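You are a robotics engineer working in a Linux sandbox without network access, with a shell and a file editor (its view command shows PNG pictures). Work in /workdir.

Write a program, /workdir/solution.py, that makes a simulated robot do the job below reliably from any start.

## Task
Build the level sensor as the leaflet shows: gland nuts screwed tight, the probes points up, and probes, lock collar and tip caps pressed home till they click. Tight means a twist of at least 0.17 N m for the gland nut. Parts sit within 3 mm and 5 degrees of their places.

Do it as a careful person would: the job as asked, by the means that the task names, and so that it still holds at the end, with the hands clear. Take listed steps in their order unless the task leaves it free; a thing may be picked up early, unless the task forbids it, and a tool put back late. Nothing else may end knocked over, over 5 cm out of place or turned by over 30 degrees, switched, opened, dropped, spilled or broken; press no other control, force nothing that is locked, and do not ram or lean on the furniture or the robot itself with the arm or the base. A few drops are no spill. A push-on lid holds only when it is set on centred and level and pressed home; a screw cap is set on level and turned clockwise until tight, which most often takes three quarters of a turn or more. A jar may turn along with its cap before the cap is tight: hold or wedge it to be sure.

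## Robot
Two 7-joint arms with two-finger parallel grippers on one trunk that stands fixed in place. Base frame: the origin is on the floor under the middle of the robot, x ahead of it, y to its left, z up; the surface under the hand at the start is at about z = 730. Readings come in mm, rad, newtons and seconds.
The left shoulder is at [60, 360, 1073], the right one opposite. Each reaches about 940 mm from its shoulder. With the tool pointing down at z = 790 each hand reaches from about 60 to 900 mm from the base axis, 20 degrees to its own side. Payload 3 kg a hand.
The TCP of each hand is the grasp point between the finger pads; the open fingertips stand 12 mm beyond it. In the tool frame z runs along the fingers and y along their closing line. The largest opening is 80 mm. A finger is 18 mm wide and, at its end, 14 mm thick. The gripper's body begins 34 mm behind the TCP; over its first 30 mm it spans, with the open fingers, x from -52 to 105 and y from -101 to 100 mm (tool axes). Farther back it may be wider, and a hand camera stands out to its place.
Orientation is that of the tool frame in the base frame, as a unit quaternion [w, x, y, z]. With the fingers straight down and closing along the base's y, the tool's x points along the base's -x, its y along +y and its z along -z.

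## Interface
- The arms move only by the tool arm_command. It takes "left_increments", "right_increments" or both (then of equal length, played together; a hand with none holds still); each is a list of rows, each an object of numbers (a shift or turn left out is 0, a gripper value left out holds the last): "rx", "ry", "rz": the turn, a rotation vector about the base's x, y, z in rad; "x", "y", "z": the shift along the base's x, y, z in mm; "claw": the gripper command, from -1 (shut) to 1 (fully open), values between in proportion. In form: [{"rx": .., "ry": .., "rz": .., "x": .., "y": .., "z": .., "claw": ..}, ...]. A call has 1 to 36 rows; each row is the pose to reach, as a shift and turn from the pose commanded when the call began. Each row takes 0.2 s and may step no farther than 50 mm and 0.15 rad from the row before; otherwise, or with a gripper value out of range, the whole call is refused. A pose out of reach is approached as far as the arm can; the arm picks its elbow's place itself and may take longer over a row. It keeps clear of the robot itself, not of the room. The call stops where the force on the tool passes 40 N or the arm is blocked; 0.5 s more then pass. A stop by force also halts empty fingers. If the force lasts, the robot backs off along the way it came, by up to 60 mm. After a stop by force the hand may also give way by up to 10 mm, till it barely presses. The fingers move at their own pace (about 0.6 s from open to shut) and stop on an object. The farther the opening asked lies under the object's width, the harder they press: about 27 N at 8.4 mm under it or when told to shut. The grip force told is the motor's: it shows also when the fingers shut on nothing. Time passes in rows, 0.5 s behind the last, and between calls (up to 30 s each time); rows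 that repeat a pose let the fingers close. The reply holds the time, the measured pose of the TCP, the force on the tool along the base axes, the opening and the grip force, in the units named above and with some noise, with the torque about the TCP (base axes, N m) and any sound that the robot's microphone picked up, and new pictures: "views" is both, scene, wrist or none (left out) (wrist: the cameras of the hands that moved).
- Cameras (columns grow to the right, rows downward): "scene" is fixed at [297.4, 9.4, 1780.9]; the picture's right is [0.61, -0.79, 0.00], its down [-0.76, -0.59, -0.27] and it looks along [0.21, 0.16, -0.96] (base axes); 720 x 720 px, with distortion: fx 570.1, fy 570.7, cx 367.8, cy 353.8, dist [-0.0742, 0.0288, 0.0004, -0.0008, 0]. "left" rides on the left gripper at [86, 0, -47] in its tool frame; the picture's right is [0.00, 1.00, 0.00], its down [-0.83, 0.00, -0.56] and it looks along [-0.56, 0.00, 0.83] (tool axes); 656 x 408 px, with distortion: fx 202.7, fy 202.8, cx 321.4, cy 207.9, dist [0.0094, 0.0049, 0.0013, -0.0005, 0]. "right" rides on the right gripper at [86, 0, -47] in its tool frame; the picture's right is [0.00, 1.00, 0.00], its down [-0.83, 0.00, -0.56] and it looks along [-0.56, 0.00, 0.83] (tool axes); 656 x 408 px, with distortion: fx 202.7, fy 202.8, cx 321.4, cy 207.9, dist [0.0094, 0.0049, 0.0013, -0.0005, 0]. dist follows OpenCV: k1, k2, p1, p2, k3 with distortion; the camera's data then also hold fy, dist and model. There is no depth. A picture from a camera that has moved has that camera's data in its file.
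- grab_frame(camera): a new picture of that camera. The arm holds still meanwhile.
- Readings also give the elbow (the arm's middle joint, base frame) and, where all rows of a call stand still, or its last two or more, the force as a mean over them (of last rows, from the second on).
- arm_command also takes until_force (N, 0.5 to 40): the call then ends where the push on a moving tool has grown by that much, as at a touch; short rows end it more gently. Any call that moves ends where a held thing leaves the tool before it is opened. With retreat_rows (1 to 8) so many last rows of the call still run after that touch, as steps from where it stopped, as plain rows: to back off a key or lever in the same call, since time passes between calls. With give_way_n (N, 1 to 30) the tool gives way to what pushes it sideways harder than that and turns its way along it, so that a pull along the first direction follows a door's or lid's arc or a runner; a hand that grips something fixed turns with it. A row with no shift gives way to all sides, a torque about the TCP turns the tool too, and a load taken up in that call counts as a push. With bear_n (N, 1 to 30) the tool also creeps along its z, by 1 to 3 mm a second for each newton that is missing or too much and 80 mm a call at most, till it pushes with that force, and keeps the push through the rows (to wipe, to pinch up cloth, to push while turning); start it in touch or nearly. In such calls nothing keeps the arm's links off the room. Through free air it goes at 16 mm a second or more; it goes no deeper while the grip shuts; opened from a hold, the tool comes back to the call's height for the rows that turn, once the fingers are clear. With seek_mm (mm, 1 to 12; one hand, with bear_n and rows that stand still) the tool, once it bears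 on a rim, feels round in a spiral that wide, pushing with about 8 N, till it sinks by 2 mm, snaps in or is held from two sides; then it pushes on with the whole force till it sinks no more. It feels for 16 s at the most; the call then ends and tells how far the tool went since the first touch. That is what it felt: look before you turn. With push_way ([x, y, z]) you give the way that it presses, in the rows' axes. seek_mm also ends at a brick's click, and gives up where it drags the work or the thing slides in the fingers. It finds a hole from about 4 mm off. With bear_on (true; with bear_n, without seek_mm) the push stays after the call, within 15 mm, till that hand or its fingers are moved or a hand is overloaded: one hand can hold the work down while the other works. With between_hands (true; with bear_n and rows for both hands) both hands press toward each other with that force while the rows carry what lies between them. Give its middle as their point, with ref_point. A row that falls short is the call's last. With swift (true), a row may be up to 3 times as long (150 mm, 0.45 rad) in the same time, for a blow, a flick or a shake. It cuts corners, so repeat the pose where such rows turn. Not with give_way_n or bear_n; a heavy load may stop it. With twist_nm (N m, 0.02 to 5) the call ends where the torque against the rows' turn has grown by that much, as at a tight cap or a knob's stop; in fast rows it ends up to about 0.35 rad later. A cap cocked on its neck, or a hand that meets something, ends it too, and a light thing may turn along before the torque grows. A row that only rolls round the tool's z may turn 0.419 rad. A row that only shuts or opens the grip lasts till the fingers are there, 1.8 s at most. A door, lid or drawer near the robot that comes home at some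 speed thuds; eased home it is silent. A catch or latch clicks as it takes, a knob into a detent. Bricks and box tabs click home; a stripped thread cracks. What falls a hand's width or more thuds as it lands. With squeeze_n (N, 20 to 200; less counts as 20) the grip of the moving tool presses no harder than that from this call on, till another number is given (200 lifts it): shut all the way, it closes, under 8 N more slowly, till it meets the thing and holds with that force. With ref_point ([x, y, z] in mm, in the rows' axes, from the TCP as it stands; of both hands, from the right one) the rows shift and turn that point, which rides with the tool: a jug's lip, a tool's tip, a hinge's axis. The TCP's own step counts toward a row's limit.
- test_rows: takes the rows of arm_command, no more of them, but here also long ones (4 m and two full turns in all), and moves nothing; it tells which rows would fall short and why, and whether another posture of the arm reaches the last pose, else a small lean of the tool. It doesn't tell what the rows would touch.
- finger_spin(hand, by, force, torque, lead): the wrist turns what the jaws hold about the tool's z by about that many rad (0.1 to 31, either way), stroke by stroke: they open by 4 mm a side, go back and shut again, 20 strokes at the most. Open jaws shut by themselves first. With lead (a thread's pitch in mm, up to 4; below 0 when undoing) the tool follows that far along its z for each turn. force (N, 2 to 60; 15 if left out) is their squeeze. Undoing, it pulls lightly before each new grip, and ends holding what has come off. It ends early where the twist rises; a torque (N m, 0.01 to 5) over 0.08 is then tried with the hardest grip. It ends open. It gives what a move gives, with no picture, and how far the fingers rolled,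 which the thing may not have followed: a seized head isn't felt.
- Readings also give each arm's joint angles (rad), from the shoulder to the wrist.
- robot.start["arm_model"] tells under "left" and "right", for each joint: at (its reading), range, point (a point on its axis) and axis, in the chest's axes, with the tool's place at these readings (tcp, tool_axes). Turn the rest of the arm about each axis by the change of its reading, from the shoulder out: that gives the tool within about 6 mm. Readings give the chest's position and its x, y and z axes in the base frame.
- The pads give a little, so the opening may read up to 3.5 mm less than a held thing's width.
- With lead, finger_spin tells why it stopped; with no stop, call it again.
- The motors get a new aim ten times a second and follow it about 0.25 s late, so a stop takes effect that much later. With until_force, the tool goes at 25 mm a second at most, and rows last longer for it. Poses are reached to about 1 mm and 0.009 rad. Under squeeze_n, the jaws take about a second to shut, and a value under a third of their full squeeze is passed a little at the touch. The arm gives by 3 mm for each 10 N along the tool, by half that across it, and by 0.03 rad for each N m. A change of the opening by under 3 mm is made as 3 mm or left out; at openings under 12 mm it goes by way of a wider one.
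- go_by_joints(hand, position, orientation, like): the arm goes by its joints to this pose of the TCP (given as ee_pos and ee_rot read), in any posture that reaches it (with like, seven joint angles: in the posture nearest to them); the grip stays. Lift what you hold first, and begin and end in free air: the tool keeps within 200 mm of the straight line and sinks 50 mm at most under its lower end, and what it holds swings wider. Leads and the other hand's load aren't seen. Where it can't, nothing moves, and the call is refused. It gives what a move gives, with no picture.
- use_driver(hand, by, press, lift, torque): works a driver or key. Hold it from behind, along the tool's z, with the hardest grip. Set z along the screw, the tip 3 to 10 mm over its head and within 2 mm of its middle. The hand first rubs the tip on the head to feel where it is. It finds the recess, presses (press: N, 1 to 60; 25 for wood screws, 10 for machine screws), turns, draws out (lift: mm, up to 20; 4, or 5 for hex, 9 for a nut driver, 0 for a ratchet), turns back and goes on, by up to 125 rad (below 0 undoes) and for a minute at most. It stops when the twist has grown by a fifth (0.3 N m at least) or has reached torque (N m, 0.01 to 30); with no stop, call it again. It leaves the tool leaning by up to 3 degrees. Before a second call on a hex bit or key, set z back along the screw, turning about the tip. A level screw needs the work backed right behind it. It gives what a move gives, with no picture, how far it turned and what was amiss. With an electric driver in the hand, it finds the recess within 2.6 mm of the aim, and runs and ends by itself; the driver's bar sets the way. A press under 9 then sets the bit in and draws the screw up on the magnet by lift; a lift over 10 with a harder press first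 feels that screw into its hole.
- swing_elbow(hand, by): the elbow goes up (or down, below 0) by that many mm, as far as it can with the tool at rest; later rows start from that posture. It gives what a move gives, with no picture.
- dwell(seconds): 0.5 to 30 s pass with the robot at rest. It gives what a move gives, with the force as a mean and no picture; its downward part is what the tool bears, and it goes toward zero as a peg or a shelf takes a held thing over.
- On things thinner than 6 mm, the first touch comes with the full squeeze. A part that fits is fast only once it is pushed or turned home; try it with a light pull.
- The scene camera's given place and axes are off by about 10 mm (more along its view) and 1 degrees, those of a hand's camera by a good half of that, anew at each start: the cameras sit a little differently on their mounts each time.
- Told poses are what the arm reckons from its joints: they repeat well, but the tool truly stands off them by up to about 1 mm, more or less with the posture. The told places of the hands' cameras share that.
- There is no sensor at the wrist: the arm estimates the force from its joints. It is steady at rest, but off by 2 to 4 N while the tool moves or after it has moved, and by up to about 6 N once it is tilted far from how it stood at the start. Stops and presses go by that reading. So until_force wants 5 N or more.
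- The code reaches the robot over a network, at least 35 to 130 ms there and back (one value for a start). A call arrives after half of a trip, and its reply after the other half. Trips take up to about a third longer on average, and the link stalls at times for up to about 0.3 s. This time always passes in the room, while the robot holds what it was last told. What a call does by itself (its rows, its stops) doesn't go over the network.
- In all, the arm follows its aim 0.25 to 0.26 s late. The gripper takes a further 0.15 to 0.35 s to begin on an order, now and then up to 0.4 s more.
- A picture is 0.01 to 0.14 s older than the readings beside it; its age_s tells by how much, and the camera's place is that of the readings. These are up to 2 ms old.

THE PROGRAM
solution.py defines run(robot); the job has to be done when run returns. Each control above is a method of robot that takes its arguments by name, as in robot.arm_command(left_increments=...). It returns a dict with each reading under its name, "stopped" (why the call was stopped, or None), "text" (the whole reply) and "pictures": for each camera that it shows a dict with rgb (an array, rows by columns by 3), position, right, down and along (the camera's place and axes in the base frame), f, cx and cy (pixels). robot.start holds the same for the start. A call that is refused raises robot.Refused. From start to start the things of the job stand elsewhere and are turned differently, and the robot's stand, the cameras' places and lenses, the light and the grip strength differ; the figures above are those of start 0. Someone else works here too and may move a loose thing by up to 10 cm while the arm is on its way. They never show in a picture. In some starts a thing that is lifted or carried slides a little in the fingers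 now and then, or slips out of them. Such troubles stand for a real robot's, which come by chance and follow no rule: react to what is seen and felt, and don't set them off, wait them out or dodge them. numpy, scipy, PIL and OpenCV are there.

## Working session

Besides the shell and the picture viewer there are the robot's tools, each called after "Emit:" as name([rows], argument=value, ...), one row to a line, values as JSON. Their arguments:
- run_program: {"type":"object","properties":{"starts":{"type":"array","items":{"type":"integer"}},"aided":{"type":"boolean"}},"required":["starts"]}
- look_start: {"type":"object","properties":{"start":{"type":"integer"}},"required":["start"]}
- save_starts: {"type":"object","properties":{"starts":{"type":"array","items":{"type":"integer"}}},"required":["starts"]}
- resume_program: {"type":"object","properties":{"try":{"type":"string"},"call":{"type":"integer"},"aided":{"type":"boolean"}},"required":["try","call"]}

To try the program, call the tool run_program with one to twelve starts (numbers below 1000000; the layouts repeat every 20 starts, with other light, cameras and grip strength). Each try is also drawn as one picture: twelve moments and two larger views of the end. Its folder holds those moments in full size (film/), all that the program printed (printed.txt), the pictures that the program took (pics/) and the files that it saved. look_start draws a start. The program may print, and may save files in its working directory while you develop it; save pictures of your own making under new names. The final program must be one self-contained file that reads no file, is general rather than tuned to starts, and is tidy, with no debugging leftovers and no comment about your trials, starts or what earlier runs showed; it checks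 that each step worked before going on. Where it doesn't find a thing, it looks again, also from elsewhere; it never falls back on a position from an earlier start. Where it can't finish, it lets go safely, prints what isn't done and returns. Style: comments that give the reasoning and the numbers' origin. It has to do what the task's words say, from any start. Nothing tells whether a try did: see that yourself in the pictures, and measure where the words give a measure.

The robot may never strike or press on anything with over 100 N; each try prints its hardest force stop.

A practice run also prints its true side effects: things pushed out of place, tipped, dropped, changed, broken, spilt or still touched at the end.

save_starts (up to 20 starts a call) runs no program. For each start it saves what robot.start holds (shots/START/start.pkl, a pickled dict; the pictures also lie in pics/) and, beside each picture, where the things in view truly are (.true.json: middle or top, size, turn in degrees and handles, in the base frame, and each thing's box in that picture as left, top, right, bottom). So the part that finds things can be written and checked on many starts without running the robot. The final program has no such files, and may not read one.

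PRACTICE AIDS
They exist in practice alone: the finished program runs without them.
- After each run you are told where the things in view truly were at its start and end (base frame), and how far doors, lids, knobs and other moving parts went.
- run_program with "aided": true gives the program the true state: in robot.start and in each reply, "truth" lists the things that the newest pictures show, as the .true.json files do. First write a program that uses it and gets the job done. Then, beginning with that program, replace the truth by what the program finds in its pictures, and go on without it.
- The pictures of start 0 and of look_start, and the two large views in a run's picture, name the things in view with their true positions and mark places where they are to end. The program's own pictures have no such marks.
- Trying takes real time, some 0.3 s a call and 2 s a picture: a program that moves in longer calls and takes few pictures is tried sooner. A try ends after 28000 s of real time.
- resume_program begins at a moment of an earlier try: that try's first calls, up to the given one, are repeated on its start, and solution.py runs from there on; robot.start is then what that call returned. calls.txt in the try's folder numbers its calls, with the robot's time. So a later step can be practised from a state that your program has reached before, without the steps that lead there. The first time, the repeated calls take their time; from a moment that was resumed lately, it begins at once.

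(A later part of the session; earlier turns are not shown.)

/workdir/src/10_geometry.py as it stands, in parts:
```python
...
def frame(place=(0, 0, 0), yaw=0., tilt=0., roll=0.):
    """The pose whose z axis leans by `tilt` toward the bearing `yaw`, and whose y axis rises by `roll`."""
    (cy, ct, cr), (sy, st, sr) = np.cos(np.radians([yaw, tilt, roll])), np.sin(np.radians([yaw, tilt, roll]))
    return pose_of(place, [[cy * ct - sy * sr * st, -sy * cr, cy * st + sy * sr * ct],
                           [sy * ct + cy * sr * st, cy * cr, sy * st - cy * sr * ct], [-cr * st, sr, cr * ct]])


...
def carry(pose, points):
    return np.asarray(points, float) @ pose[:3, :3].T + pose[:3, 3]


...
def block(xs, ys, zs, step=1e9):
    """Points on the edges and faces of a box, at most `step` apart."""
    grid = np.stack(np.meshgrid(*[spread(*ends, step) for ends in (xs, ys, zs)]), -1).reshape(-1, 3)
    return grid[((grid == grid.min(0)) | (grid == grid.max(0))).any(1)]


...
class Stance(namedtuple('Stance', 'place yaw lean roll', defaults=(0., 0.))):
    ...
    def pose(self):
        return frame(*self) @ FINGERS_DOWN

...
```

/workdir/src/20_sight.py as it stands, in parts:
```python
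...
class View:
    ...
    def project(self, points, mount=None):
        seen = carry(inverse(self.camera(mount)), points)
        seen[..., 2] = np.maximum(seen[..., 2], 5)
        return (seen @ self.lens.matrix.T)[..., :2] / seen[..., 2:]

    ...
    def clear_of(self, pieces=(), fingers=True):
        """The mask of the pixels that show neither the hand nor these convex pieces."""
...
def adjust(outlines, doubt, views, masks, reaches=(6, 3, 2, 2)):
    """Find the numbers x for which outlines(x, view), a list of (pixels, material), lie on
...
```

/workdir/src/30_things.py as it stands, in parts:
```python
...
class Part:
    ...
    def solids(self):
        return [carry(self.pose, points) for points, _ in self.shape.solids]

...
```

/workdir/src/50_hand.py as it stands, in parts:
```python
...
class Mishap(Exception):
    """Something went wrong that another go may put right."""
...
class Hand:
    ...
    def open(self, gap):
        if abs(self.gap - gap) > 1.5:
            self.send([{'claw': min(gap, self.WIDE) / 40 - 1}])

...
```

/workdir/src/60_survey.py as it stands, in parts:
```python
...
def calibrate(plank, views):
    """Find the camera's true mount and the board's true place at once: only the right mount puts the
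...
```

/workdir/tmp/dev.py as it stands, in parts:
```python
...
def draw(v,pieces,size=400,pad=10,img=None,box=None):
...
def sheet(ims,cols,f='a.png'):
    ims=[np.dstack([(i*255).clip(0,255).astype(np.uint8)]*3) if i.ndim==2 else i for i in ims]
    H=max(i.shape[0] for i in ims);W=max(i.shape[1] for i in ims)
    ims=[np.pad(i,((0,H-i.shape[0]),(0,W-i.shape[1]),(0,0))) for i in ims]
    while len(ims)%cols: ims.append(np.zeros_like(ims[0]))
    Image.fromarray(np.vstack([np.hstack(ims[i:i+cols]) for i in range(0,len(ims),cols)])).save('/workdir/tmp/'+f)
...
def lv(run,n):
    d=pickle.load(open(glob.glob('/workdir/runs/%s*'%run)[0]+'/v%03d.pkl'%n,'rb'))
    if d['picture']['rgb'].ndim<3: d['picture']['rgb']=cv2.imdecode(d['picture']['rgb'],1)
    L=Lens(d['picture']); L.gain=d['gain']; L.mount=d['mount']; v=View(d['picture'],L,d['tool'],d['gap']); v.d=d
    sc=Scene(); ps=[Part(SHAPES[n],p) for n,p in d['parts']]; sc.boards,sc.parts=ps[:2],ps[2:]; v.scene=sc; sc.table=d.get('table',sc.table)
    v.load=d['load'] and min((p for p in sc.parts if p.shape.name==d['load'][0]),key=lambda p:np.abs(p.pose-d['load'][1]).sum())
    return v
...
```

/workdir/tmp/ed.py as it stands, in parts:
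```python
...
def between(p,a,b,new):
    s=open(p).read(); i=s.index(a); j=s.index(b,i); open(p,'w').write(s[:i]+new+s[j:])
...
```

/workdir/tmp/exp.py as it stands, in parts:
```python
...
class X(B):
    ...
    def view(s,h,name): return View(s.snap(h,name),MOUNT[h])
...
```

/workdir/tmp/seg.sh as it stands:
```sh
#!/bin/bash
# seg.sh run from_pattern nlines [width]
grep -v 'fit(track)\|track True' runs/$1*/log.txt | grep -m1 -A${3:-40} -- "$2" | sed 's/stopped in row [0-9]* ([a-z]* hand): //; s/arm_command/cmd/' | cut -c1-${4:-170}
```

View /workdir/runs/020_start44/film.png

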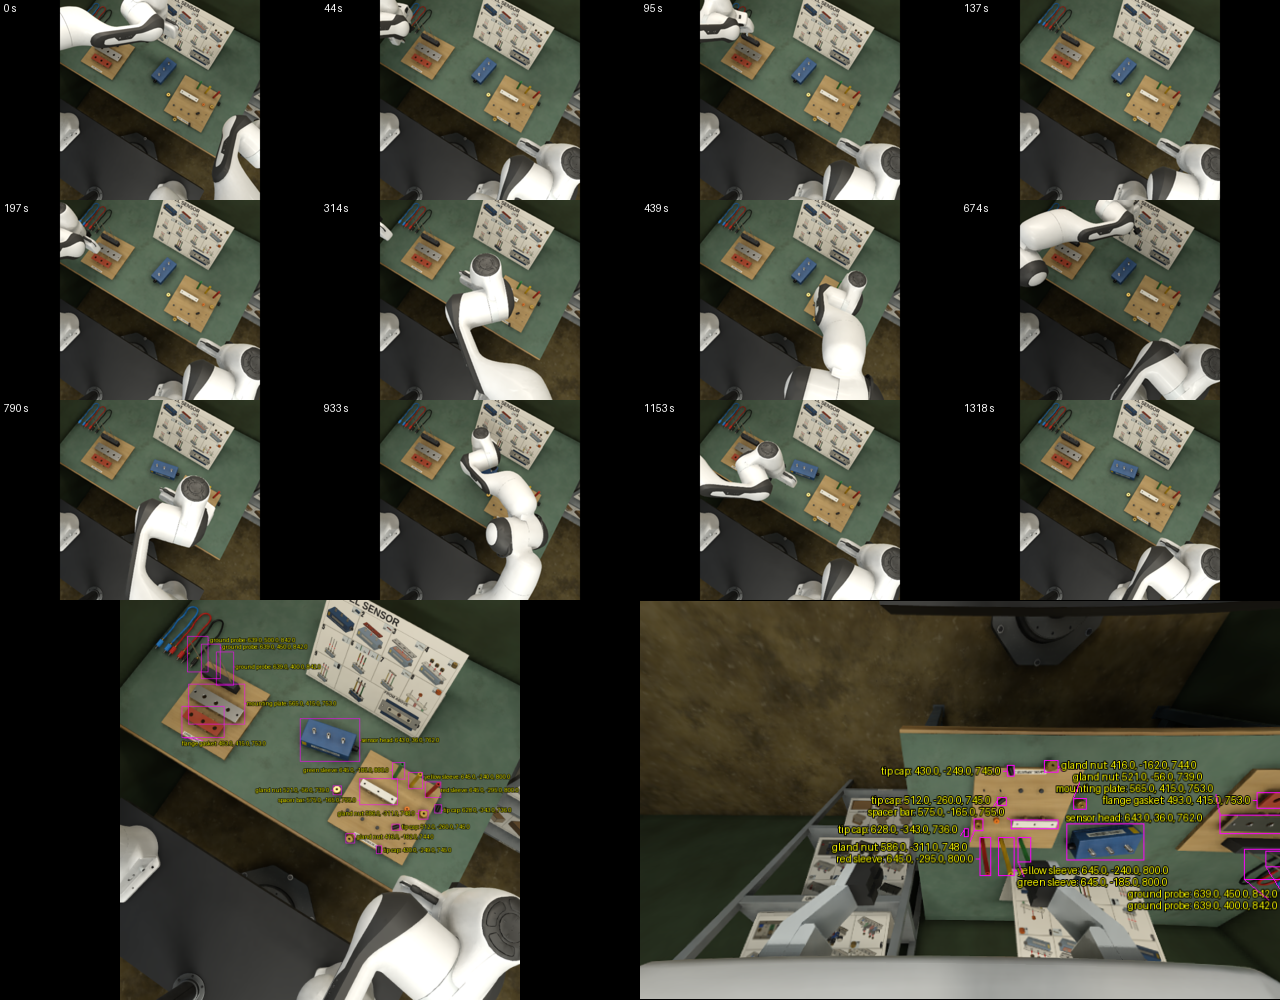

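```bash
cd /workdir && cat > tmp/t62.py <<'E'
exec(open('/workdir/tmp/dev.py').read())
vs=[lv('020_start44',n) for n in range(1,11)]
v=lv('020_start44',11); 
for x in vs+[v,lv('020_start44',12)]: print(x.d['side'],x.lens.mount,x.lens.gain)
late=lv('020_start44',7)
ims=[]
m={s:lv('020_start44',n).lens.mount for n in (11,12) for s in [lv('020_start44',n).d['side']]}
print(m)
for x in vs[2:6]:
    x.lens.mount=m['right']
    b=late.scene.boards[1]
    pads = [x.project(carry(x.tool,block((-9, 9), side * (x.gap / 2 + np.array([0.1, 9.2])), (-5.5, 9.3)))) for side in (-1, 1)]
    ims.append(draw(x,[x.project(b.solids[0])]+pads,656,box=(0,0,655,407)))
sheet(ims,2)
E
python tmp/t62.py; grep -A1 SURVEY runs/020_*/log.txt | grep SURVEY | cut -c1-200
```

```text
left [0. 0. 0. 0. 0. 0.] [1. 1. 1.]
right [0. 0. 0. 0. 0. 0.] [1. 1. 1.]
right [0. 0. 0. 0. 0. 0.] [1.16 1.18 1.25]
right [0. 0. 0. 0. 0. 0.] [1.16 1.18 1.25]
right [0. 0. 0. 0. 0. 0.] [1.16 1.18 1.25]
right [0. 0. 0. 0. 0. 0.] [1.16 1.18 1.25]
left [0. 0. 0. 0. 0. 0.] [1.04 1.01 1.02]
left [0. 0. 0. 0. 0. 0.] [1.04 1.01 1.02]
left [0. 0. 0. 0. 0. 0.] [1.04 1.01 1.02]
left [0. 0. 0. 0. 0. 0.] [1.04 1.01 1.02]
left [-1.29  2.54  6.64 -0.35 -0.21 -0.13] [1.04 1.01 1.02]
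right [-0.56 -2.53 -7.99  0.21  0.24 -0.73] [1.16 1.18 1.25]
{'left': array([-1.29,  2.54,  6.64, -0.35, -0.21, -0.13]), 'right': array([-0.56, -2.53, -7.99,  0.21,  0.24, -0.73])}
runs/020_start26/log.txt:  50.1 #37 SURVEY [array([-1.2, -2. ,  5.4, -0.1,  0.3,  0.6]), array([ -3.9,  -0.7, -13. ,  -0.5,   0.6,  -0.3])] [ 255. -440. 1045.  790.] 
runs/020_start28/log.txt:  50.4 #37 SURVEY [array([-0.1, -0.4,  6.8, -0.1,  0.2,  0.1]), array([-2.8,  1.3, -1. , -0.2,  0.2, -0.6])] [ 455. -340. 1240.  890.] 
runs/020_start30/log.txt:  51.7 #38 SURVEY [array([-4.6,  1.5,  3.9, -0.5,  0.7, -0. ]), array([-1.7,  1.7, 14.5, -0.4,  0. , -0.3])] [ 305. -340. 1085.  885.] 
runs/020_start32/log.txt:  51.1 #38 SURVEY [array([ 0.6,  1.2, -5.6,  0.6, -0.2, -0.1]), array([-4.4, -4.2,  4.4,  0.5,  0.1,  0.1])] [ 305. -290. 1090.  940.] 
runs/020_start35/log.txt:  49.1 #37 SURVEY [array([-0. ,  0.5,  8.8, -0. , -0.2, -0. ]), array([ 3.3, -2.7, -4.5,  0.5,  0.5, -0.4])] [ 410. -445. 1195.  785.] 
runs/020_start36/log.txt:  48.8 #37 SURVEY [array([ 2.2,  0.5,  8.8,  0. , -0. , -0.4]), array([-4.5, -0.5,  8.5, -0.7, -0. , -0. ])] [ 410. -390. 1195.  835.] 
runs/020_start41/log.txt:  51.1 #38 SURVEY [array([-6.6, -1.4,  2.3, -0.1,  0.1, -0.3]), array([-4.9, -0.2, -7. , -0.2,  0.3, -0.5])] [ 410. -290. 1195.  940.] 
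runs/020_start42/log.txt:  51.1 #38 SURVEY [array([-1.6,  1.4,  5.6, -0.5,  0.9, -0.2]), array([ 0.5, -0.4,  5.8, -0.2,  0.1,  0.2])] [ 355. -340. 1145.  890.] 
runs/020_start43/log.txt:  50.4 #37 SURVEY [array([ 3.1, -0.8, -0.9, -0.3,  0.1,  0.5]), array([-5.9,  4. , -3.3,  0.7,  0.9, -0.7])] [ 355. -440. 1140.  785.] 
runs/020_start44/log.txt: 363.5 #297 SURVEY [array([-1.5,  2.3,  6.6, -0.5, -0.1, -0.4]), array([ 4.7, -0.4, -5.5,  0.5, -0.9,  0.9])] [ 360. -495. 1145.  735.] 
runs/020_start45/log.txt:  50.4 #38 SURVEY [array([ 2.5, -1. ,  6. , -0. , -0.3, -0. ]), array([-5.1,  2. ,  3.5, -0.4,  0.5, -0. ])] [ 405. -340. 1190.  885.] 
runs/020_start47/log.txt:  48.5 #38 SURVEY [array([ -8.2,  -1.3, -14.1,  -0.6,  -0. ,  -0.3]), array([-2.7,  2.6, 10.1,  0.3,  0.3, -0.2])] [ 255. -340. 1040.  890.] 
```

View /workdir/tmp/a.png

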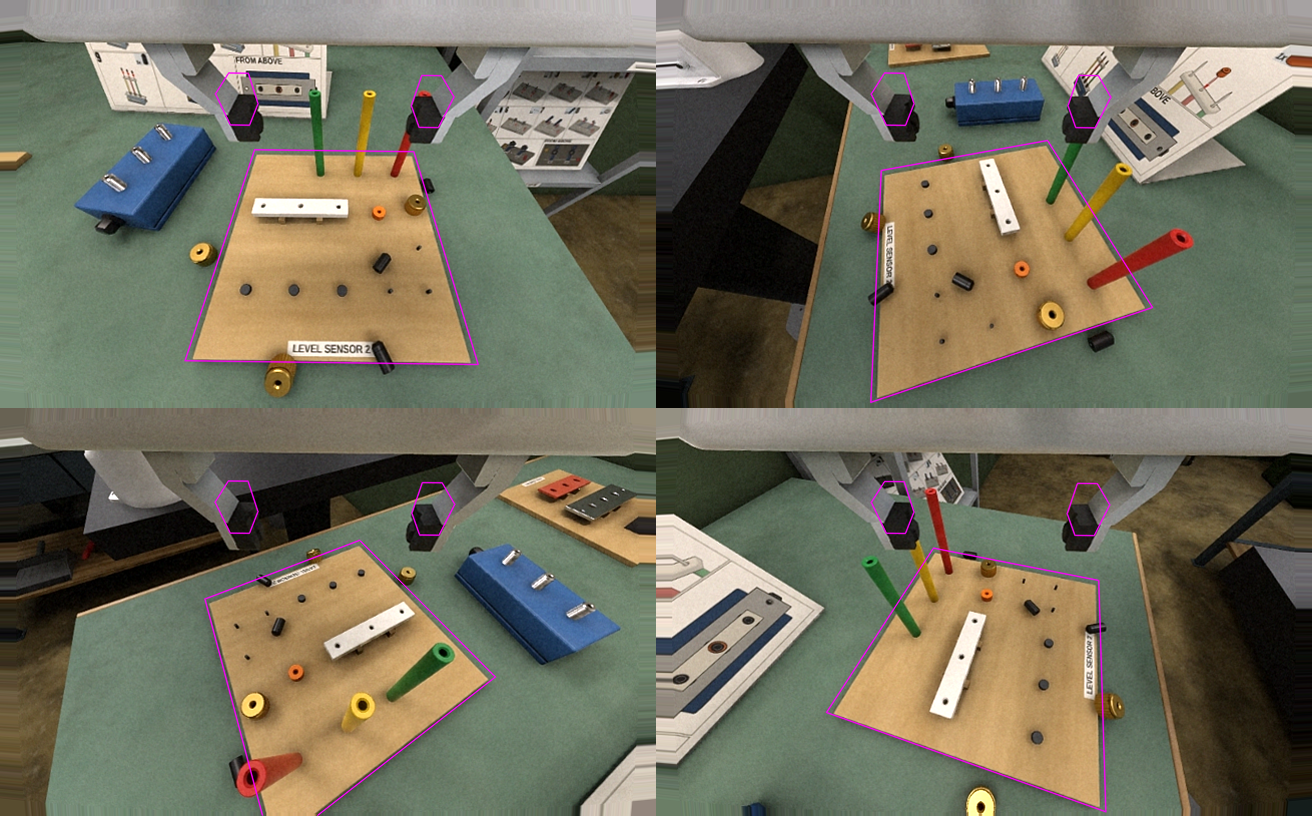

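```bash
cd /workdir && cat > tmp/t63.py <<'E'
exec(open('/workdir/tmp/dev.py').read())
def outl(plank,base,pads_on,board_on=True):
    def outlines(x, view):
        x=x+base
        pads = [block((-9, 9), side * (view.gap / 2 + np.array([0.1, 9.2])), (-5.5, 9.3)) for side in (-1, 1)]
        return ([(view.project(carry(plank.pose @ frame(x[6:9], x[9]), plank.shape.solids[0][0]), x[:6]), 'wood')]*board_on
                + [(view.project(carry(view.tool, pad), x[:6]), 'black') for pad in pads if pads_on])
    return outlines
R=[]
for d in sorted(glob.glob('/workdir/runs/01[678]_*')+glob.glob('/workdir/runs/020_*')):
    run=os.path.basename(d)
    for k,ns in ((1,range(3,7)),(0,range(7,11))):
        try: vs=[lv(run,n) for n in ns]
        except Exception as e: continue
        plank=vs[0].scene.boards[k]; masks=[v.clear_of(fingers=False) for v in vs]; Z=np.zeros(10)
        x0,s0=adjust(outl(plank,Z,1),(6, 6, 9, 0.8, 0.8, 0.8, 12, 12, 1, 3),vs,masks,(24,14,8,4,2,2))
        x1,s1=adjust(outl(plank,Z,0),(6, 6, 9, 0.8, 0.8, 0.8, 12, 12, 0, 3),vs,[v.clear_of() for v in vs],(24,14,8,4,2))
        x2,s2=adjust(outl(plank,x1,1),(4, 4, 4, 0.8, 0.8, 0.8, 3, 3, 1, 1),vs,masks,(8,4,2,2)); x2=x2+x1
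        pad=lambda x: adjust(outl(plank,x,1,False),(.01,0,0,0,0,0,0,0,0,0),vs,masks,(2,))[1]
        print(run,k,'old %.2f pads %.2f'%(s0,pad(x0)),'board %.2f'%s1,'new %.2f pads %.2f'%(s2,pad(x2)),x2[:6],'z %.1f'%x2[8],'d1',(x1-x2)[:3],'dold',(x0-x2)[:3],flush=True)
E
time python tmp/t63.py > tmp/o63.txt; cat tmp/o63.txt | awk '{print}' | cut -c1-190 | tail -50
```

```text
017_start35 1 old 0.79 pads 0.62 board 0.88 new 0.79 pads 0.62 [ 3.25 -2.71 -4.58  0.52  0.53 -0.41] z -0.2 d1 [ 1.58  0.55 -0.08] dold [-0.04 -0.01 -0.  ]
017_start35 0 old 0.76 pads 0.52 board 0.92 new 0.76 pads 0.52 [-0.43  0.43  8.6  -0.06 -0.07 -0.11] z -0.0 d1 [-0.57  0.15  0.03] dold [ 0. -0. -0.]
018_start20 1 old 0.79 pads 0.58 board 0.91 new 0.79 pads 0.58 [-0.09 -1.92 -2.79 -0.35 -0.   -0.67] z -0.2 d1 [ 1.9   0.02 -0.21] dold [-0.05  0.    0.  ]
018_start20 0 old 0.79 pads 0.60 board 0.91 new 0.79 pads 0.60 [ 0.35  0.24 -0.1   0.12  0.05  0.26] z 0.6 d1 [ 0.81 -0.27  0.53] dold [-0.01 -0.    0.  ]
018_start21 1 old 0.79 pads 0.62 board 0.89 new 0.79 pads 0.62 [-0.99  1.45 -6.22  0.11  0.01 -0.56] z 0.3 d1 [-0.17  0.42  0.31] dold [ 0.02 -0.01  0.01]
018_start21 0 old 0.77 pads 0.63 board 0.86 new 0.77 pads 0.62 [-1.2   3.84  3.46 -0.92  0.58 -0.12] z 0.1 d1 [0.17 0.07 0.12] dold [-0.01  0.   -0.  ]
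018_start22 1 old 0.76 pads 0.57 board 0.91 new 0.76 pads 0.57 [ 1.21 -5.76 11.74 -0.36  0.04 -0.55] z 0.8 d1 [0.48 0.02 0.75] dold [-0.02 -0.   -0.  ]
018_start22 0 old 0.75 pads 0.55 board 0.88 new 0.75 pads 0.55 [-3.64 -3.4   7.17  0.01  0.3  -0.25] z -0.1 d1 [ 0.65 -0.31 -0.14] dold [0.01 0.   0.  ]
018_start24 1 old 0.77 pads 0.56 board 0.88 new 0.77 pads 0.56 [-1.43  4.4  -3.29  0.12  0.38 -0.04] z -0.2 d1 [ 0.77  0.34 -0.15] dold [-0. -0. -0.]
018_start24 0 old 0.76 pads 0.54 board 0.90 new 0.76 pads 0.54 [-3.77 -2.94  4.99 -0.23  0.56  0.03] z -0.3 d1 [-0.17 -0.16 -0.33] dold [0.01 0.   0.  ]
018_start26 1 old 0.78 pads 0.57 board 0.89 new 0.78 pads 0.57 [ -4.26  -0.38 -12.95  -0.46   0.7   -0.45] z 0.7 d1 [ 2.26 -0.16  0.56] dold [-0.06  0.01  0.  ]
018_start26 0 old 0.73 pads 0.50 board 0.88 new 0.73 pads 0.50 [-1.56 -2.08  5.47 -0.11  0.35  0.63] z -1.1 d1 [-0.11 -0.12 -1.13] dold [-0.  0. -0.]
018_start27 1 old 0.74 pads 0.58 board 0.85 new 0.74 pads 0.58 [ 7.34 -0.59  3.63 -0.16  0.39  0.32] z -0.5 d1 [-0.4  -0.04 -0.43] dold [0.01 0.   0.  ]
018_start27 0 old 0.79 pads 0.63 board 0.88 new 0.79 pads 0.63 [-5.31 -4.98 -6.3  -0.53  0.37 -0.29] z -0.1 d1 [ 0.09 -0.2  -0.1 ] dold [0.01 0.01 0.  ]
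018_start28 1 old 0.77 pads 0.60 board 0.87 new 0.77 pads 0.59 [-2.79  1.28 -1.11 -0.25  0.14 -0.57] z -0.3 d1 [ 1.97  0.79 -0.17] dold [-0.06 -0.    0.  ]
018_start28 0 old 0.76 pads 0.50 board 0.92 new 0.76 pads 0.50 [-0.48 -0.63  6.71 -0.17  0.28  0.08] z -0.0 d1 [ 0.59  0.09 -0.01] dold [-0. -0. -0.]
018_start30 1 old 0.72 pads 0.58 board 0.83 new 0.72 pads 0.58 [-1.77  1.4  14.5  -0.48  0.05 -0.34] z -0.4 d1 [ 1.13 -0.14 -0.35] dold [-0.01 -0.    0.  ]
018_start30 0 old 0.80 pads 0.62 board 0.90 new 0.79 pads 0.62 [-4.57  1.68  3.85 -0.5   0.66 -0.06] z -0.5 d1 [-0.06 -0.44 -0.49] dold [0.03 0.   0.01]
018_start31 1 old 0.77 pads 0.55 board 0.93 new 0.77 pads 0.56 [-0.22  2.33 11.51 -0.1   0.09 -0.56] z -0.3 d1 [-0.3   0.38 -0.19] dold [ 0.02 -0.   -0.  ]
018_start31 0 old 0.81 pads 0.65 board 0.89 new 0.81 pads 0.66 [-5.23 -3.32 -6.02 -0.39  0.08 -0.9 ] z 0.1 d1 [0.32 0.29 0.16] dold [0.01 0.   0.01]
018_start32 1 old 0.77 pads 0.64 board 0.86 new 0.77 pads 0.64 [-4.5  -4.2   4.44  0.5   0.09  0.06] z -0.3 d1 [ 1.04  0.48 -0.24] dold [-0.05  0.    0.  ]
018_start32 0 old 0.82 pads 0.67 board 0.91 new 0.82 pads 0.67 [ 0.73  1.31 -5.78  0.61 -0.22 -0.13] z 0.6 d1 [-0.41 -0.02  0.51] dold [ 0.01 -0.   -0.  ]
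018_start35 1 old 0.79 pads 0.61 board 0.88 new 0.79 pads 0.61 [ 3.19 -2.6  -4.46  0.55  0.55 -0.43] z -0.3 d1 [ 1.54  0.41 -0.16] dold [-0.04 -0.01 -0.  ]
018_start35 0 old 0.75 pads 0.49 board 0.92 new 0.75 pads 0.49 [-0.4   0.53  8.78 -0.02 -0.07 -0.18] z -0.2 d1 [ 0.03  0.23 -0.11] dold [ 0. -0. -0.]
018_start36 1 old 0.75 pads 0.57 board 0.88 new 0.75 pads 0.57 [-4.33 -0.35  8.47 -0.69 -0.03 -0.07] z -0.3 d1 [ 1.12  0.66 -0.1 ] dold [-0.04  0.01  0.01]
018_start36 0 old 0.76 pads 0.55 board 0.89 new 0.76 pads 0.55 [ 1.76  0.92  8.46  0.04  0.03 -0.5 ] z -0.0 d1 [0.31 0.24 0.  ] dold [-0. -0. -0.]
020_start26 1 old 0.79 pads 0.58 board 0.88 new 0.79 pads 0.58 [ -3.89  -0.71 -12.98  -0.5    0.6   -0.32] z 0.7 d1 [ 1.76 -0.2   0.61] dold [-0.04  0.01  0.  ]
020_start26 0 old 0.72 pads 0.48 board 0.89 new 0.72 pads 0.49 [-1.22 -2.02  5.36 -0.05  0.32  0.61] z -1.2 d1 [-0.17 -0.46 -1.16] dold [-0.01  0.01  0.01]
020_start28 1 old 0.76 pads 0.59 board 0.87 new 0.76 pads 0.59 [-2.76  1.26 -1.02 -0.24  0.15 -0.61] z -0.4 d1 [ 1.57  0.85 -0.28] dold [-0.04  0.01  0.  ]
020_start28 0 old 0.76 pads 0.51 board 0.92 new 0.76 pads 0.51 [-0.14 -0.36  6.84 -0.12  0.22  0.13] z -0.1 d1 [ 0.13 -0.32 -0.15] dold [-0.  0.  0.]
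020_start30 1 old 0.65 pads 0.48 board 0.81 new 0.65 pads 0.48 [-1.66  1.68 14.46 -0.43  0.03 -0.29] z -0.3 d1 [ 0.64 -0.73 -0.39] dold [0.01 0.   0.  ]
020_start30 0 old 0.82 pads 0.66 board 0.92 new 0.82 pads 0.66 [-4.57  1.55  3.92 -0.52  0.67 -0.04] z -0.5 d1 [-0.06 -0.22 -0.5 ] dold [0.01 0.   0.  ]
020_start32 1 old 0.76 pads 0.61 board 0.86 new 0.76 pads 0.61 [-4.43 -4.16  4.42  0.51  0.07  0.12] z -0.4 d1 [ 0.81  0.26 -0.32] dold [-0.01  0.   -0.  ]
020_start32 0 old 0.82 pads 0.64 board 0.91 new 0.82 pads 0.64 [ 0.59  1.19 -5.62  0.61 -0.23 -0.07] z 0.4 d1 [ 0.27 -0.15  0.36] dold [-0. -0. -0.]
020_start35 1 old 0.79 pads 0.63 board 0.88 new 0.79 pads 0.63 [ 3.33 -2.67 -4.53  0.53  0.51 -0.38] z -0.3 d1 [ 1.73  0.61 -0.13] dold [-0.05 -0.   -0.  ]
020_start35 0 old 0.74 pads 0.46 board 0.92 new 0.74 pads 0.46 [-0.02  0.51  8.77 -0.03 -0.17 -0.  ] z -0.1 d1 [-0.25  0.13 -0.08] dold [-0.  0. -0.]
020_start36 1 old 0.76 pads 0.56 board 0.89 new 0.76 pads 0.56 [-4.49 -0.47  8.54 -0.66 -0.03 -0.02] z -0.4 d1 [ 0.87  0.43 -0.26] dold [-0. -0.  0.]
020_start36 0 old 0.74 pads 0.49 board 0.90 new 0.74 pads 0.50 [ 2.26  0.5   8.8   0.03 -0.04 -0.43] z -0.4 d1 [ 0.41  0.64 -0.28] dold [-0.01 -0.   -0.  ]
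020_start41 1 old 0.78 pads 0.56 board 0.90 new 0.78 pads 0.56 [-4.89 -0.19 -6.99 -0.17  0.31 -0.45] z -0.6 d1 [ 1.03  0.46 -0.49] dold [-0.04  0.01  0.  ]
020_start41 0 old 0.77 pads 0.59 board 0.87 new 0.77 pads 0.59 [-6.64 -1.43  2.28 -0.06  0.1  -0.28] z 0.7 d1 [-0.2  -0.05  0.63] dold [ 0.03  0.   -0.  ]
020_start42 1 old 0.80 pads 0.65 board 0.90 new 0.80 pads 0.65 [ 0.51 -0.44  5.83 -0.17  0.08  0.22] z -0.3 d1 [-0.24  0.78 -0.15] dold [-0. -0. -0.]
020_start42 0 old 0.76 pads 0.59 board 0.87 new 0.76 pads 0.59 [-1.66  1.4   5.56 -0.48  0.96 -0.2 ] z 0.4 d1 [ 0.02 -0.09  0.34] dold [ 0.03  0.   -0.  ]
020_start43 1 old 0.74 pads 0.54 board 0.85 new 0.74 pads 0.54 [-5.77  3.97 -3.24  0.67  0.86 -0.66] z -0.4 d1 [ 1.97  0.5  -0.28] dold [-0.18  0.02 -0.01]
020_start43 0 old 0.78 pads 0.58 board 0.91 new 0.78 pads 0.58 [ 3.07 -0.78 -0.87 -0.32  0.13  0.52] z -0.3 d1 [-1.11 -0.86 -0.43] dold [-0.  0. -0.]
020_start44 1 old 0.64 pads 0.24 board 0.86 new 0.80 pads 0.66 [  0.5    3.05 -16.51   0.17  -0.05  -0.35] z -0.0 d1 [ 0.42  0.05 -0.02] dold [-1.06 -5.58  8.52]
020_start44 0 old 0.80 pads 0.66 board 0.89 new 0.80 pads 0.66 [-1.29  2.53  6.64 -0.36 -0.21 -0.13] z -0.1 d1 [ 0.61 -0.27 -0.13] dold [-0.  0.  0.]
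020_start45 1 old 0.77 pads 0.55 board 0.92 new 0.77 pads 0.55 [-5.11  2.04  3.53 -0.4   0.54 -0.06] z -0.6 d1 [-0.08  0.88 -0.47] dold [ 0.04 -0.   -0.01]
020_start45 0 old 0.80 pads 0.61 board 0.92 new 0.80 pads 0.61 [ 2.46 -0.98  6.02 -0.01 -0.35 -0.04] z -0.1 d1 [-0.09 -0.23 -0.16] dold [-0. -0. -0.]
020_start47 1 old 0.76 pads 0.60 board 0.88 new 0.76 pads 0.60 [-2.71  2.58 10.1   0.3   0.25 -0.16] z -0.2 d1 [ 1.01  0.16 -0.19] dold [-0.03 -0.   -0.  ]
020_start47 0 old 0.79 pads 0.64 board 0.86 new 0.79 pads 0.64 [ -8.23  -1.26 -14.11  -0.57  -0.01  -0.31] z -0.2 d1 [ 0.08  0.14 -0.13] dold [0.02 0.01 0.01]
real	0m29.004s
user	0m29.390s
sys	0m0.216s
```

```bash
cd /workdir && cat > tmp/e2.py <<'E'
exec(open('/workdir/tmp/ed.py').read())
between(V,"def calibrate(plank, views):","def with_gland_ahead",'''def calibrate(plank, views):
    """Find the camera's true mount and the board's true place at once: only the right mount puts the board in the
    same place from all sides. The pads, which are too near to be found at first, then fix it more finely.
    Returns the board's pose."""
    found = np.zeros(10)   # the mount; the board's shift and turn

    def board_alone(step, view):
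        x = found + step
        return [(view.project(carry(plank.pose @ frame(x[6:9], x[9]), plank.shape.solids[0][0]), x[:6]), 'wood')]

    def with_pads(step, view):
        pads = [block((-9, 9), side * (view.gap / 2 + np.array([0.1, 9.2])), (-5.5, 9.3)) for side in (-1, 1)]
        return board_alone(step, view) + [(view.project(carry(view.tool, pad), (found + step)[:6]), 'black')
                                          for pad in pads]

    for outlines, doubt, reaches, needed in (
            (board_alone, (6, 6, 9, 0.8, 0.8, 0.8, 12, 12, 0, 3), (24, 14, 8, 4, 2), 0.7),
            (with_pads, (4, 4, 4, 0.8, 0.8, 0.8, 3, 3, 1, 1), (8, 4, 2, 2), 0.55)):
        masks = [view.clear_of(fingers=outlines is board_alone) for view in views]
        step, on_edges = adjust(outlines, doubt, views, masks, reaches)
        if on_edges < needed:
            raise Mishap(f'the outline of the {plank.shape.name} does not fit')
        found += step
    views[0].lens.mount = found[:6]
    return plank.pose @ frame((*found[6:8], 0), found[9])


''')
E
cat tmp/ed.py; python tmp/e2.py; grep -n "def with_gland_ahead" -B6 -A2 src/60_survey.py; tmp/seg.sh 020_start28 "== tip cap on the outer stud go 0" 90 200
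```

```text
def sub(p,old,new,n=1):
    s=open(p).read(); assert s.count(old)>=1,(p,old); open(p,'w').write(s.replace(old,new) if n==0 else s.replace(old,new,n))
def between(p,a,b,new):
    s=open(p).read(); i=s.index(a); j=s.index(b,i); open(p,'w').write(s[:i]+new+s[j:])
G,I,T,S,H,V,J=['/workdir/src/%s.py'%n for n in ('10_geometry','20_sight','30_things','40_scene','50_hand','60_survey','70_job')]
D='/workdir/tmp/devtail.py'
W,K='/workdir/src/65_work.py','/workdir/src/68_holds.py'
71-            raise Mishap(f'the outline of the {plank.shape.name} does not fit')
72-        found += step
73-    views[0].lens.mount = found[:6]
74-    return plank.pose @ frame((*found[6:8], 0), found[9])
75-
76-
77:def with_gland_ahead(head, views):
78-    """The head's body is the same both ways round; the black cable gland tells its ends apart."""
79-    ways = [head.pose, head.pose @ frame(yaw=180)]
1636.3 #1021 == tip cap on the outer stud go 0 
1643.6 #1025   look v179 right [779.7 -56.9 768.3] 195 -0 q [ 0.4  1.2 -0.   0.9  0.   1.  -3. ]
1650.0 #1029   look v180 right [794.3 -67.7 811.6] 60 -0 q [ 0.5  1.2 -0.3  0.9  0.4  1.1 -0.8]
1653.7 #1032   look v181 right [786.8 -41.2 811. ] -30 0 q [ 0.7  1.3 -0.6  0.8  0.6  1.2  0.8]
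1653.7 #1032   best 0.51 tip cap [805.7 -51.1 735.8] t90 err [-0.3  0.9 -0.2] truetilt 88
1653.7 #1032   plan right tip cap 0 inf
1653.7 #1032   plan left tip cap 0 inf
1653.7 #1032   make_room tip cap [805.7 -51.1 735.8] t90 
1653.7 #1032   shove tip cap [805.7 -51.1 735.8] t90 
1659.5 #1035     swing_elbow 0 [330.0, -379.5, 1099.3] [-1.0, 0.0, -1.0] 79.9 None  
1661.0 #1035 MISHAP in shove the left arm found no way to where it has to go
1661.0 #1035 == tip cap on the outer stud go 1 
1664.5 #1038   look v182 left [ 587.5  202.8 1026.3] -0 -0 q [-0.3  0.1  0.6  2.1 -0.   1.   0.3]
1667.8 #1041   look v183 left [ 569.5  179.9 1026.3] -75 -0 q [-0.2  0.   0.6  2.2 -0.   1.  -1. ]
1667.8 #1041   found_in None clicks 6 0
1667.8 #1041   plan right tip cap 0 inf
1667.8 #1041   plan left tip cap 0 inf
1671.8 #1043   make_room tip cap [805.7 -51.1 735.8] t90 
1671.8 #1043   shove tip cap [805.7 -51.1 735.8] t90 
1671.8 #1043 MISHAP in shove the left arm found no way to where it has to go
1671.8 #1043 == tip cap on the outer stud go 2 
1676.0 #1046   look v184 left [ 588.8  201.4 1026.5] -0 0 q [-0.6  0.1  0.9  2.1 -0.1  1.   0.4]
1679.3 #1049   look v185 left [ 569.8  179.4 1026.5] -75 0 q [-0.6  0.   0.9  2.2 -0.   1.  -0.9]
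1679.3 #1049   found_in None clicks 6 0
1679.3 #1049   plan right tip cap 0 inf
1679.3 #1049   plan left tip cap 0 inf
1683.3 #1051   make_room tip cap [805.7 -51.1 735.8] t90 
1683.3 #1051   shove tip cap [805.7 -51.1 735.8] t90 
1683.3 #1051 MISHAP in shove the left arm found no way to where it has to go
1683.3 #1051 == tip cap on the outer stud go 3 
1687.6 #1054   look v186 left [ 588.5  202.6 1026.1] -0 0 q [-1.5 -0.3  1.7  2.1  0.3  1.   0. ]
1690.9 #1057   look v187 left [ 570.1  178.9 1026.6] -75 0 q [-1.5 -0.1  1.9  2.1  0.1  1.  -1. ]
1690.9 #1057   found_in None clicks 6 0
1690.9 #1057   plan right tip cap 0 inf
1690.9 #1057   plan left tip cap 0 inf
1695.0 #1060     swing_elbow 0 [330.4, 559.7, 1100.4] [0.0, -0.3, 0.2] 79.9 None  
1696.2 #1060   make_room tip cap [805.7 -51.1 735.8] t90 
1696.2 #1060   shove tip cap [805.7 -51.1 735.8] t90 
1696.2 #1060 MISHAP in shove the left arm found no way to where it has to go
1696.2 #1060 == tip cap on the outer stud go 4 
1700.6 #1063   look v188 left [ 588.1  202.5 1025.9] 0 0 q [-1.6 -0.2  1.9  2.1  0.2  1.   0.1]
1703.9 #1066   look v189 left [ 569.9  178.5 1026. ] -75 -0 q [-1.7 -0.1  2.   2.2  0.1  1.  -1. ]
1703.9 #1066   found_in None clicks 6 0
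1703.9 #1066   plan right tip cap 0 inf
1703.9 #1066   plan left tip cap 0 inf
1707.8 #1069     swing_elbow 0 [330.0, 560.4, 1100.5] [-0.2, -1.5, 1.0] 79.9 None  
1709.1 #1069   make_room tip cap [805.7 -51.1 735.8] t90 
1709.1 #1069   shove tip cap [805.7 -51.1 735.8] t90 
1709.1 #1069 MISHAP in shove the left arm found no way to where it has to go
1709.1 #1069 == tip cap on the outer stud go 5 
1713.4 #1072   look v190 left [ 588.3  202.3 1026.4] -0 0 q [-1.7 -0.2  1.9  2.1  0.2  1.   0.2]
1716.7 #1075   look v191 left [ 569.7  179.1 1026.2] -75 -0 q [-1.7 -0.1  2.   2.2  0.1  1.  -1. ]
1716.7 #1075   found_in None clicks 6 0
1716.7 #1075   plan right tip cap 0 inf
1716.7 #1075   plan left tip cap 0 inf
1721.4 #1078     swing_elbow 0 [331.4, 559.7, 1100.7] [0.7, -0.5, -0.2] 79.9 None  
1722.6 #1078   make_room tip cap [805.7 -51.1 735.8] t90 
1722.6 #1078   shove tip cap [805.7 -51.1 735.8] t90 
1722.6 #1078 MISHAP in shove the left arm found no way to where it has to go
1722.6 #1078 == tip cap on the outer stud go 6 
1726.8 #1081   look v192 left [ 587.9  202.5 1026.1] -0 0 q [-1.7 -0.2  1.9  2.1  0.2  1.   0.2]
1730.9 #1084   look v193 left [ 568.5  178.9 1026.4] -75 -0 q [-1.6 -0.1  2.   2.2  0.1  1.  -1. ]
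1730.9 #1084   found_in None clicks 6 0
1730.9 #1084   plan right tip cap 0 inf
1730.9 #1084   plan left tip cap 0 inf
1734.8 #1087     swing_elbow 0 [329.7, 560.1, 1100.4] [0.9, 0.2, 0.0] 79.9 None  
1736.0 #1087   make_room tip cap [805.7 -51.1 735.8] t90 
1736.0 #1087   shove tip cap [805.7 -51.1 735.8] t90 
1736.0 #1087 MISHAP in shove the left arm found no way to where it has to go
1736.0 #1087 == tip cap on the outer stud go 7 
1740.3 #1090   look v194 left [ 588.4  203.8 1026.8] 0 -0 q [-1.6 -0.2  1.9  2.1  0.2  1.   0.2]
1743.7 #1093   look v195 left [ 570.5  178.  1026.6] -75 0 q [-1.7 -0.1  2.   2.1  0.1  1.  -1. ]
1743.7 #1093   found_in None clicks 6 0
1743.7 #1093   plan right tip cap 0 inf
1743.7 #1093   plan left tip cap 0 inf
1748.3 #1096     swing_elbow 0 [330.3, 559.1, 1099.7] [0.9, 0.1, 0.5] 79.9 None  
1749.6 #1096   make_room tip cap [805.7 -51.1 735.8] t90 
1749.6 #1096   shove tip cap [805.7 -51.1 735.8] t90 
1749.6 #1096 MISHAP in shove the left arm found no way to where it has to go
1749.6 #1096 == tip cap on the outer stud go 8 
1754.5 #1099   look v196 left [ 587.1  203.6 1026. ] -0 0 q [-1.6 -0.2  1.9  2.1  0.2  1.   0.2]
1757.9 #1102   look v197 left [ 569.6  177.7 1026.5] -75 -0 q [-1.6 -0.1  2.   2.2  0.1  1.  -1. ]
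1757.9 #1102   found_in None clicks 6 0
1757.9 #1102   plan right tip cap 0 inf
1757.9 #1102   plan left tip cap 0 inf
1761.8 #1105     swing_elbow 0 [330.5, 560.3, 1100.1] [0.1, 0.5, 0.8] 79.9 None  
1763.1 #1105   make_room tip cap [805.7 -51.1 735.8] t90 
1763.1 #1105   shove tip cap [805.7 -51.1 735.8] t90 
1763.1 #1105 MISHAP in shove the left arm found no way to where it has to go
1763.1 #1105 == tip cap on the outer stud go 9 
1767.3 #1108   look v198 left [ 587.6  202.2 1027. ] -0 -0 q [-1.6 -0.2  1.9  2.1  0.2  1.   0.1]
```

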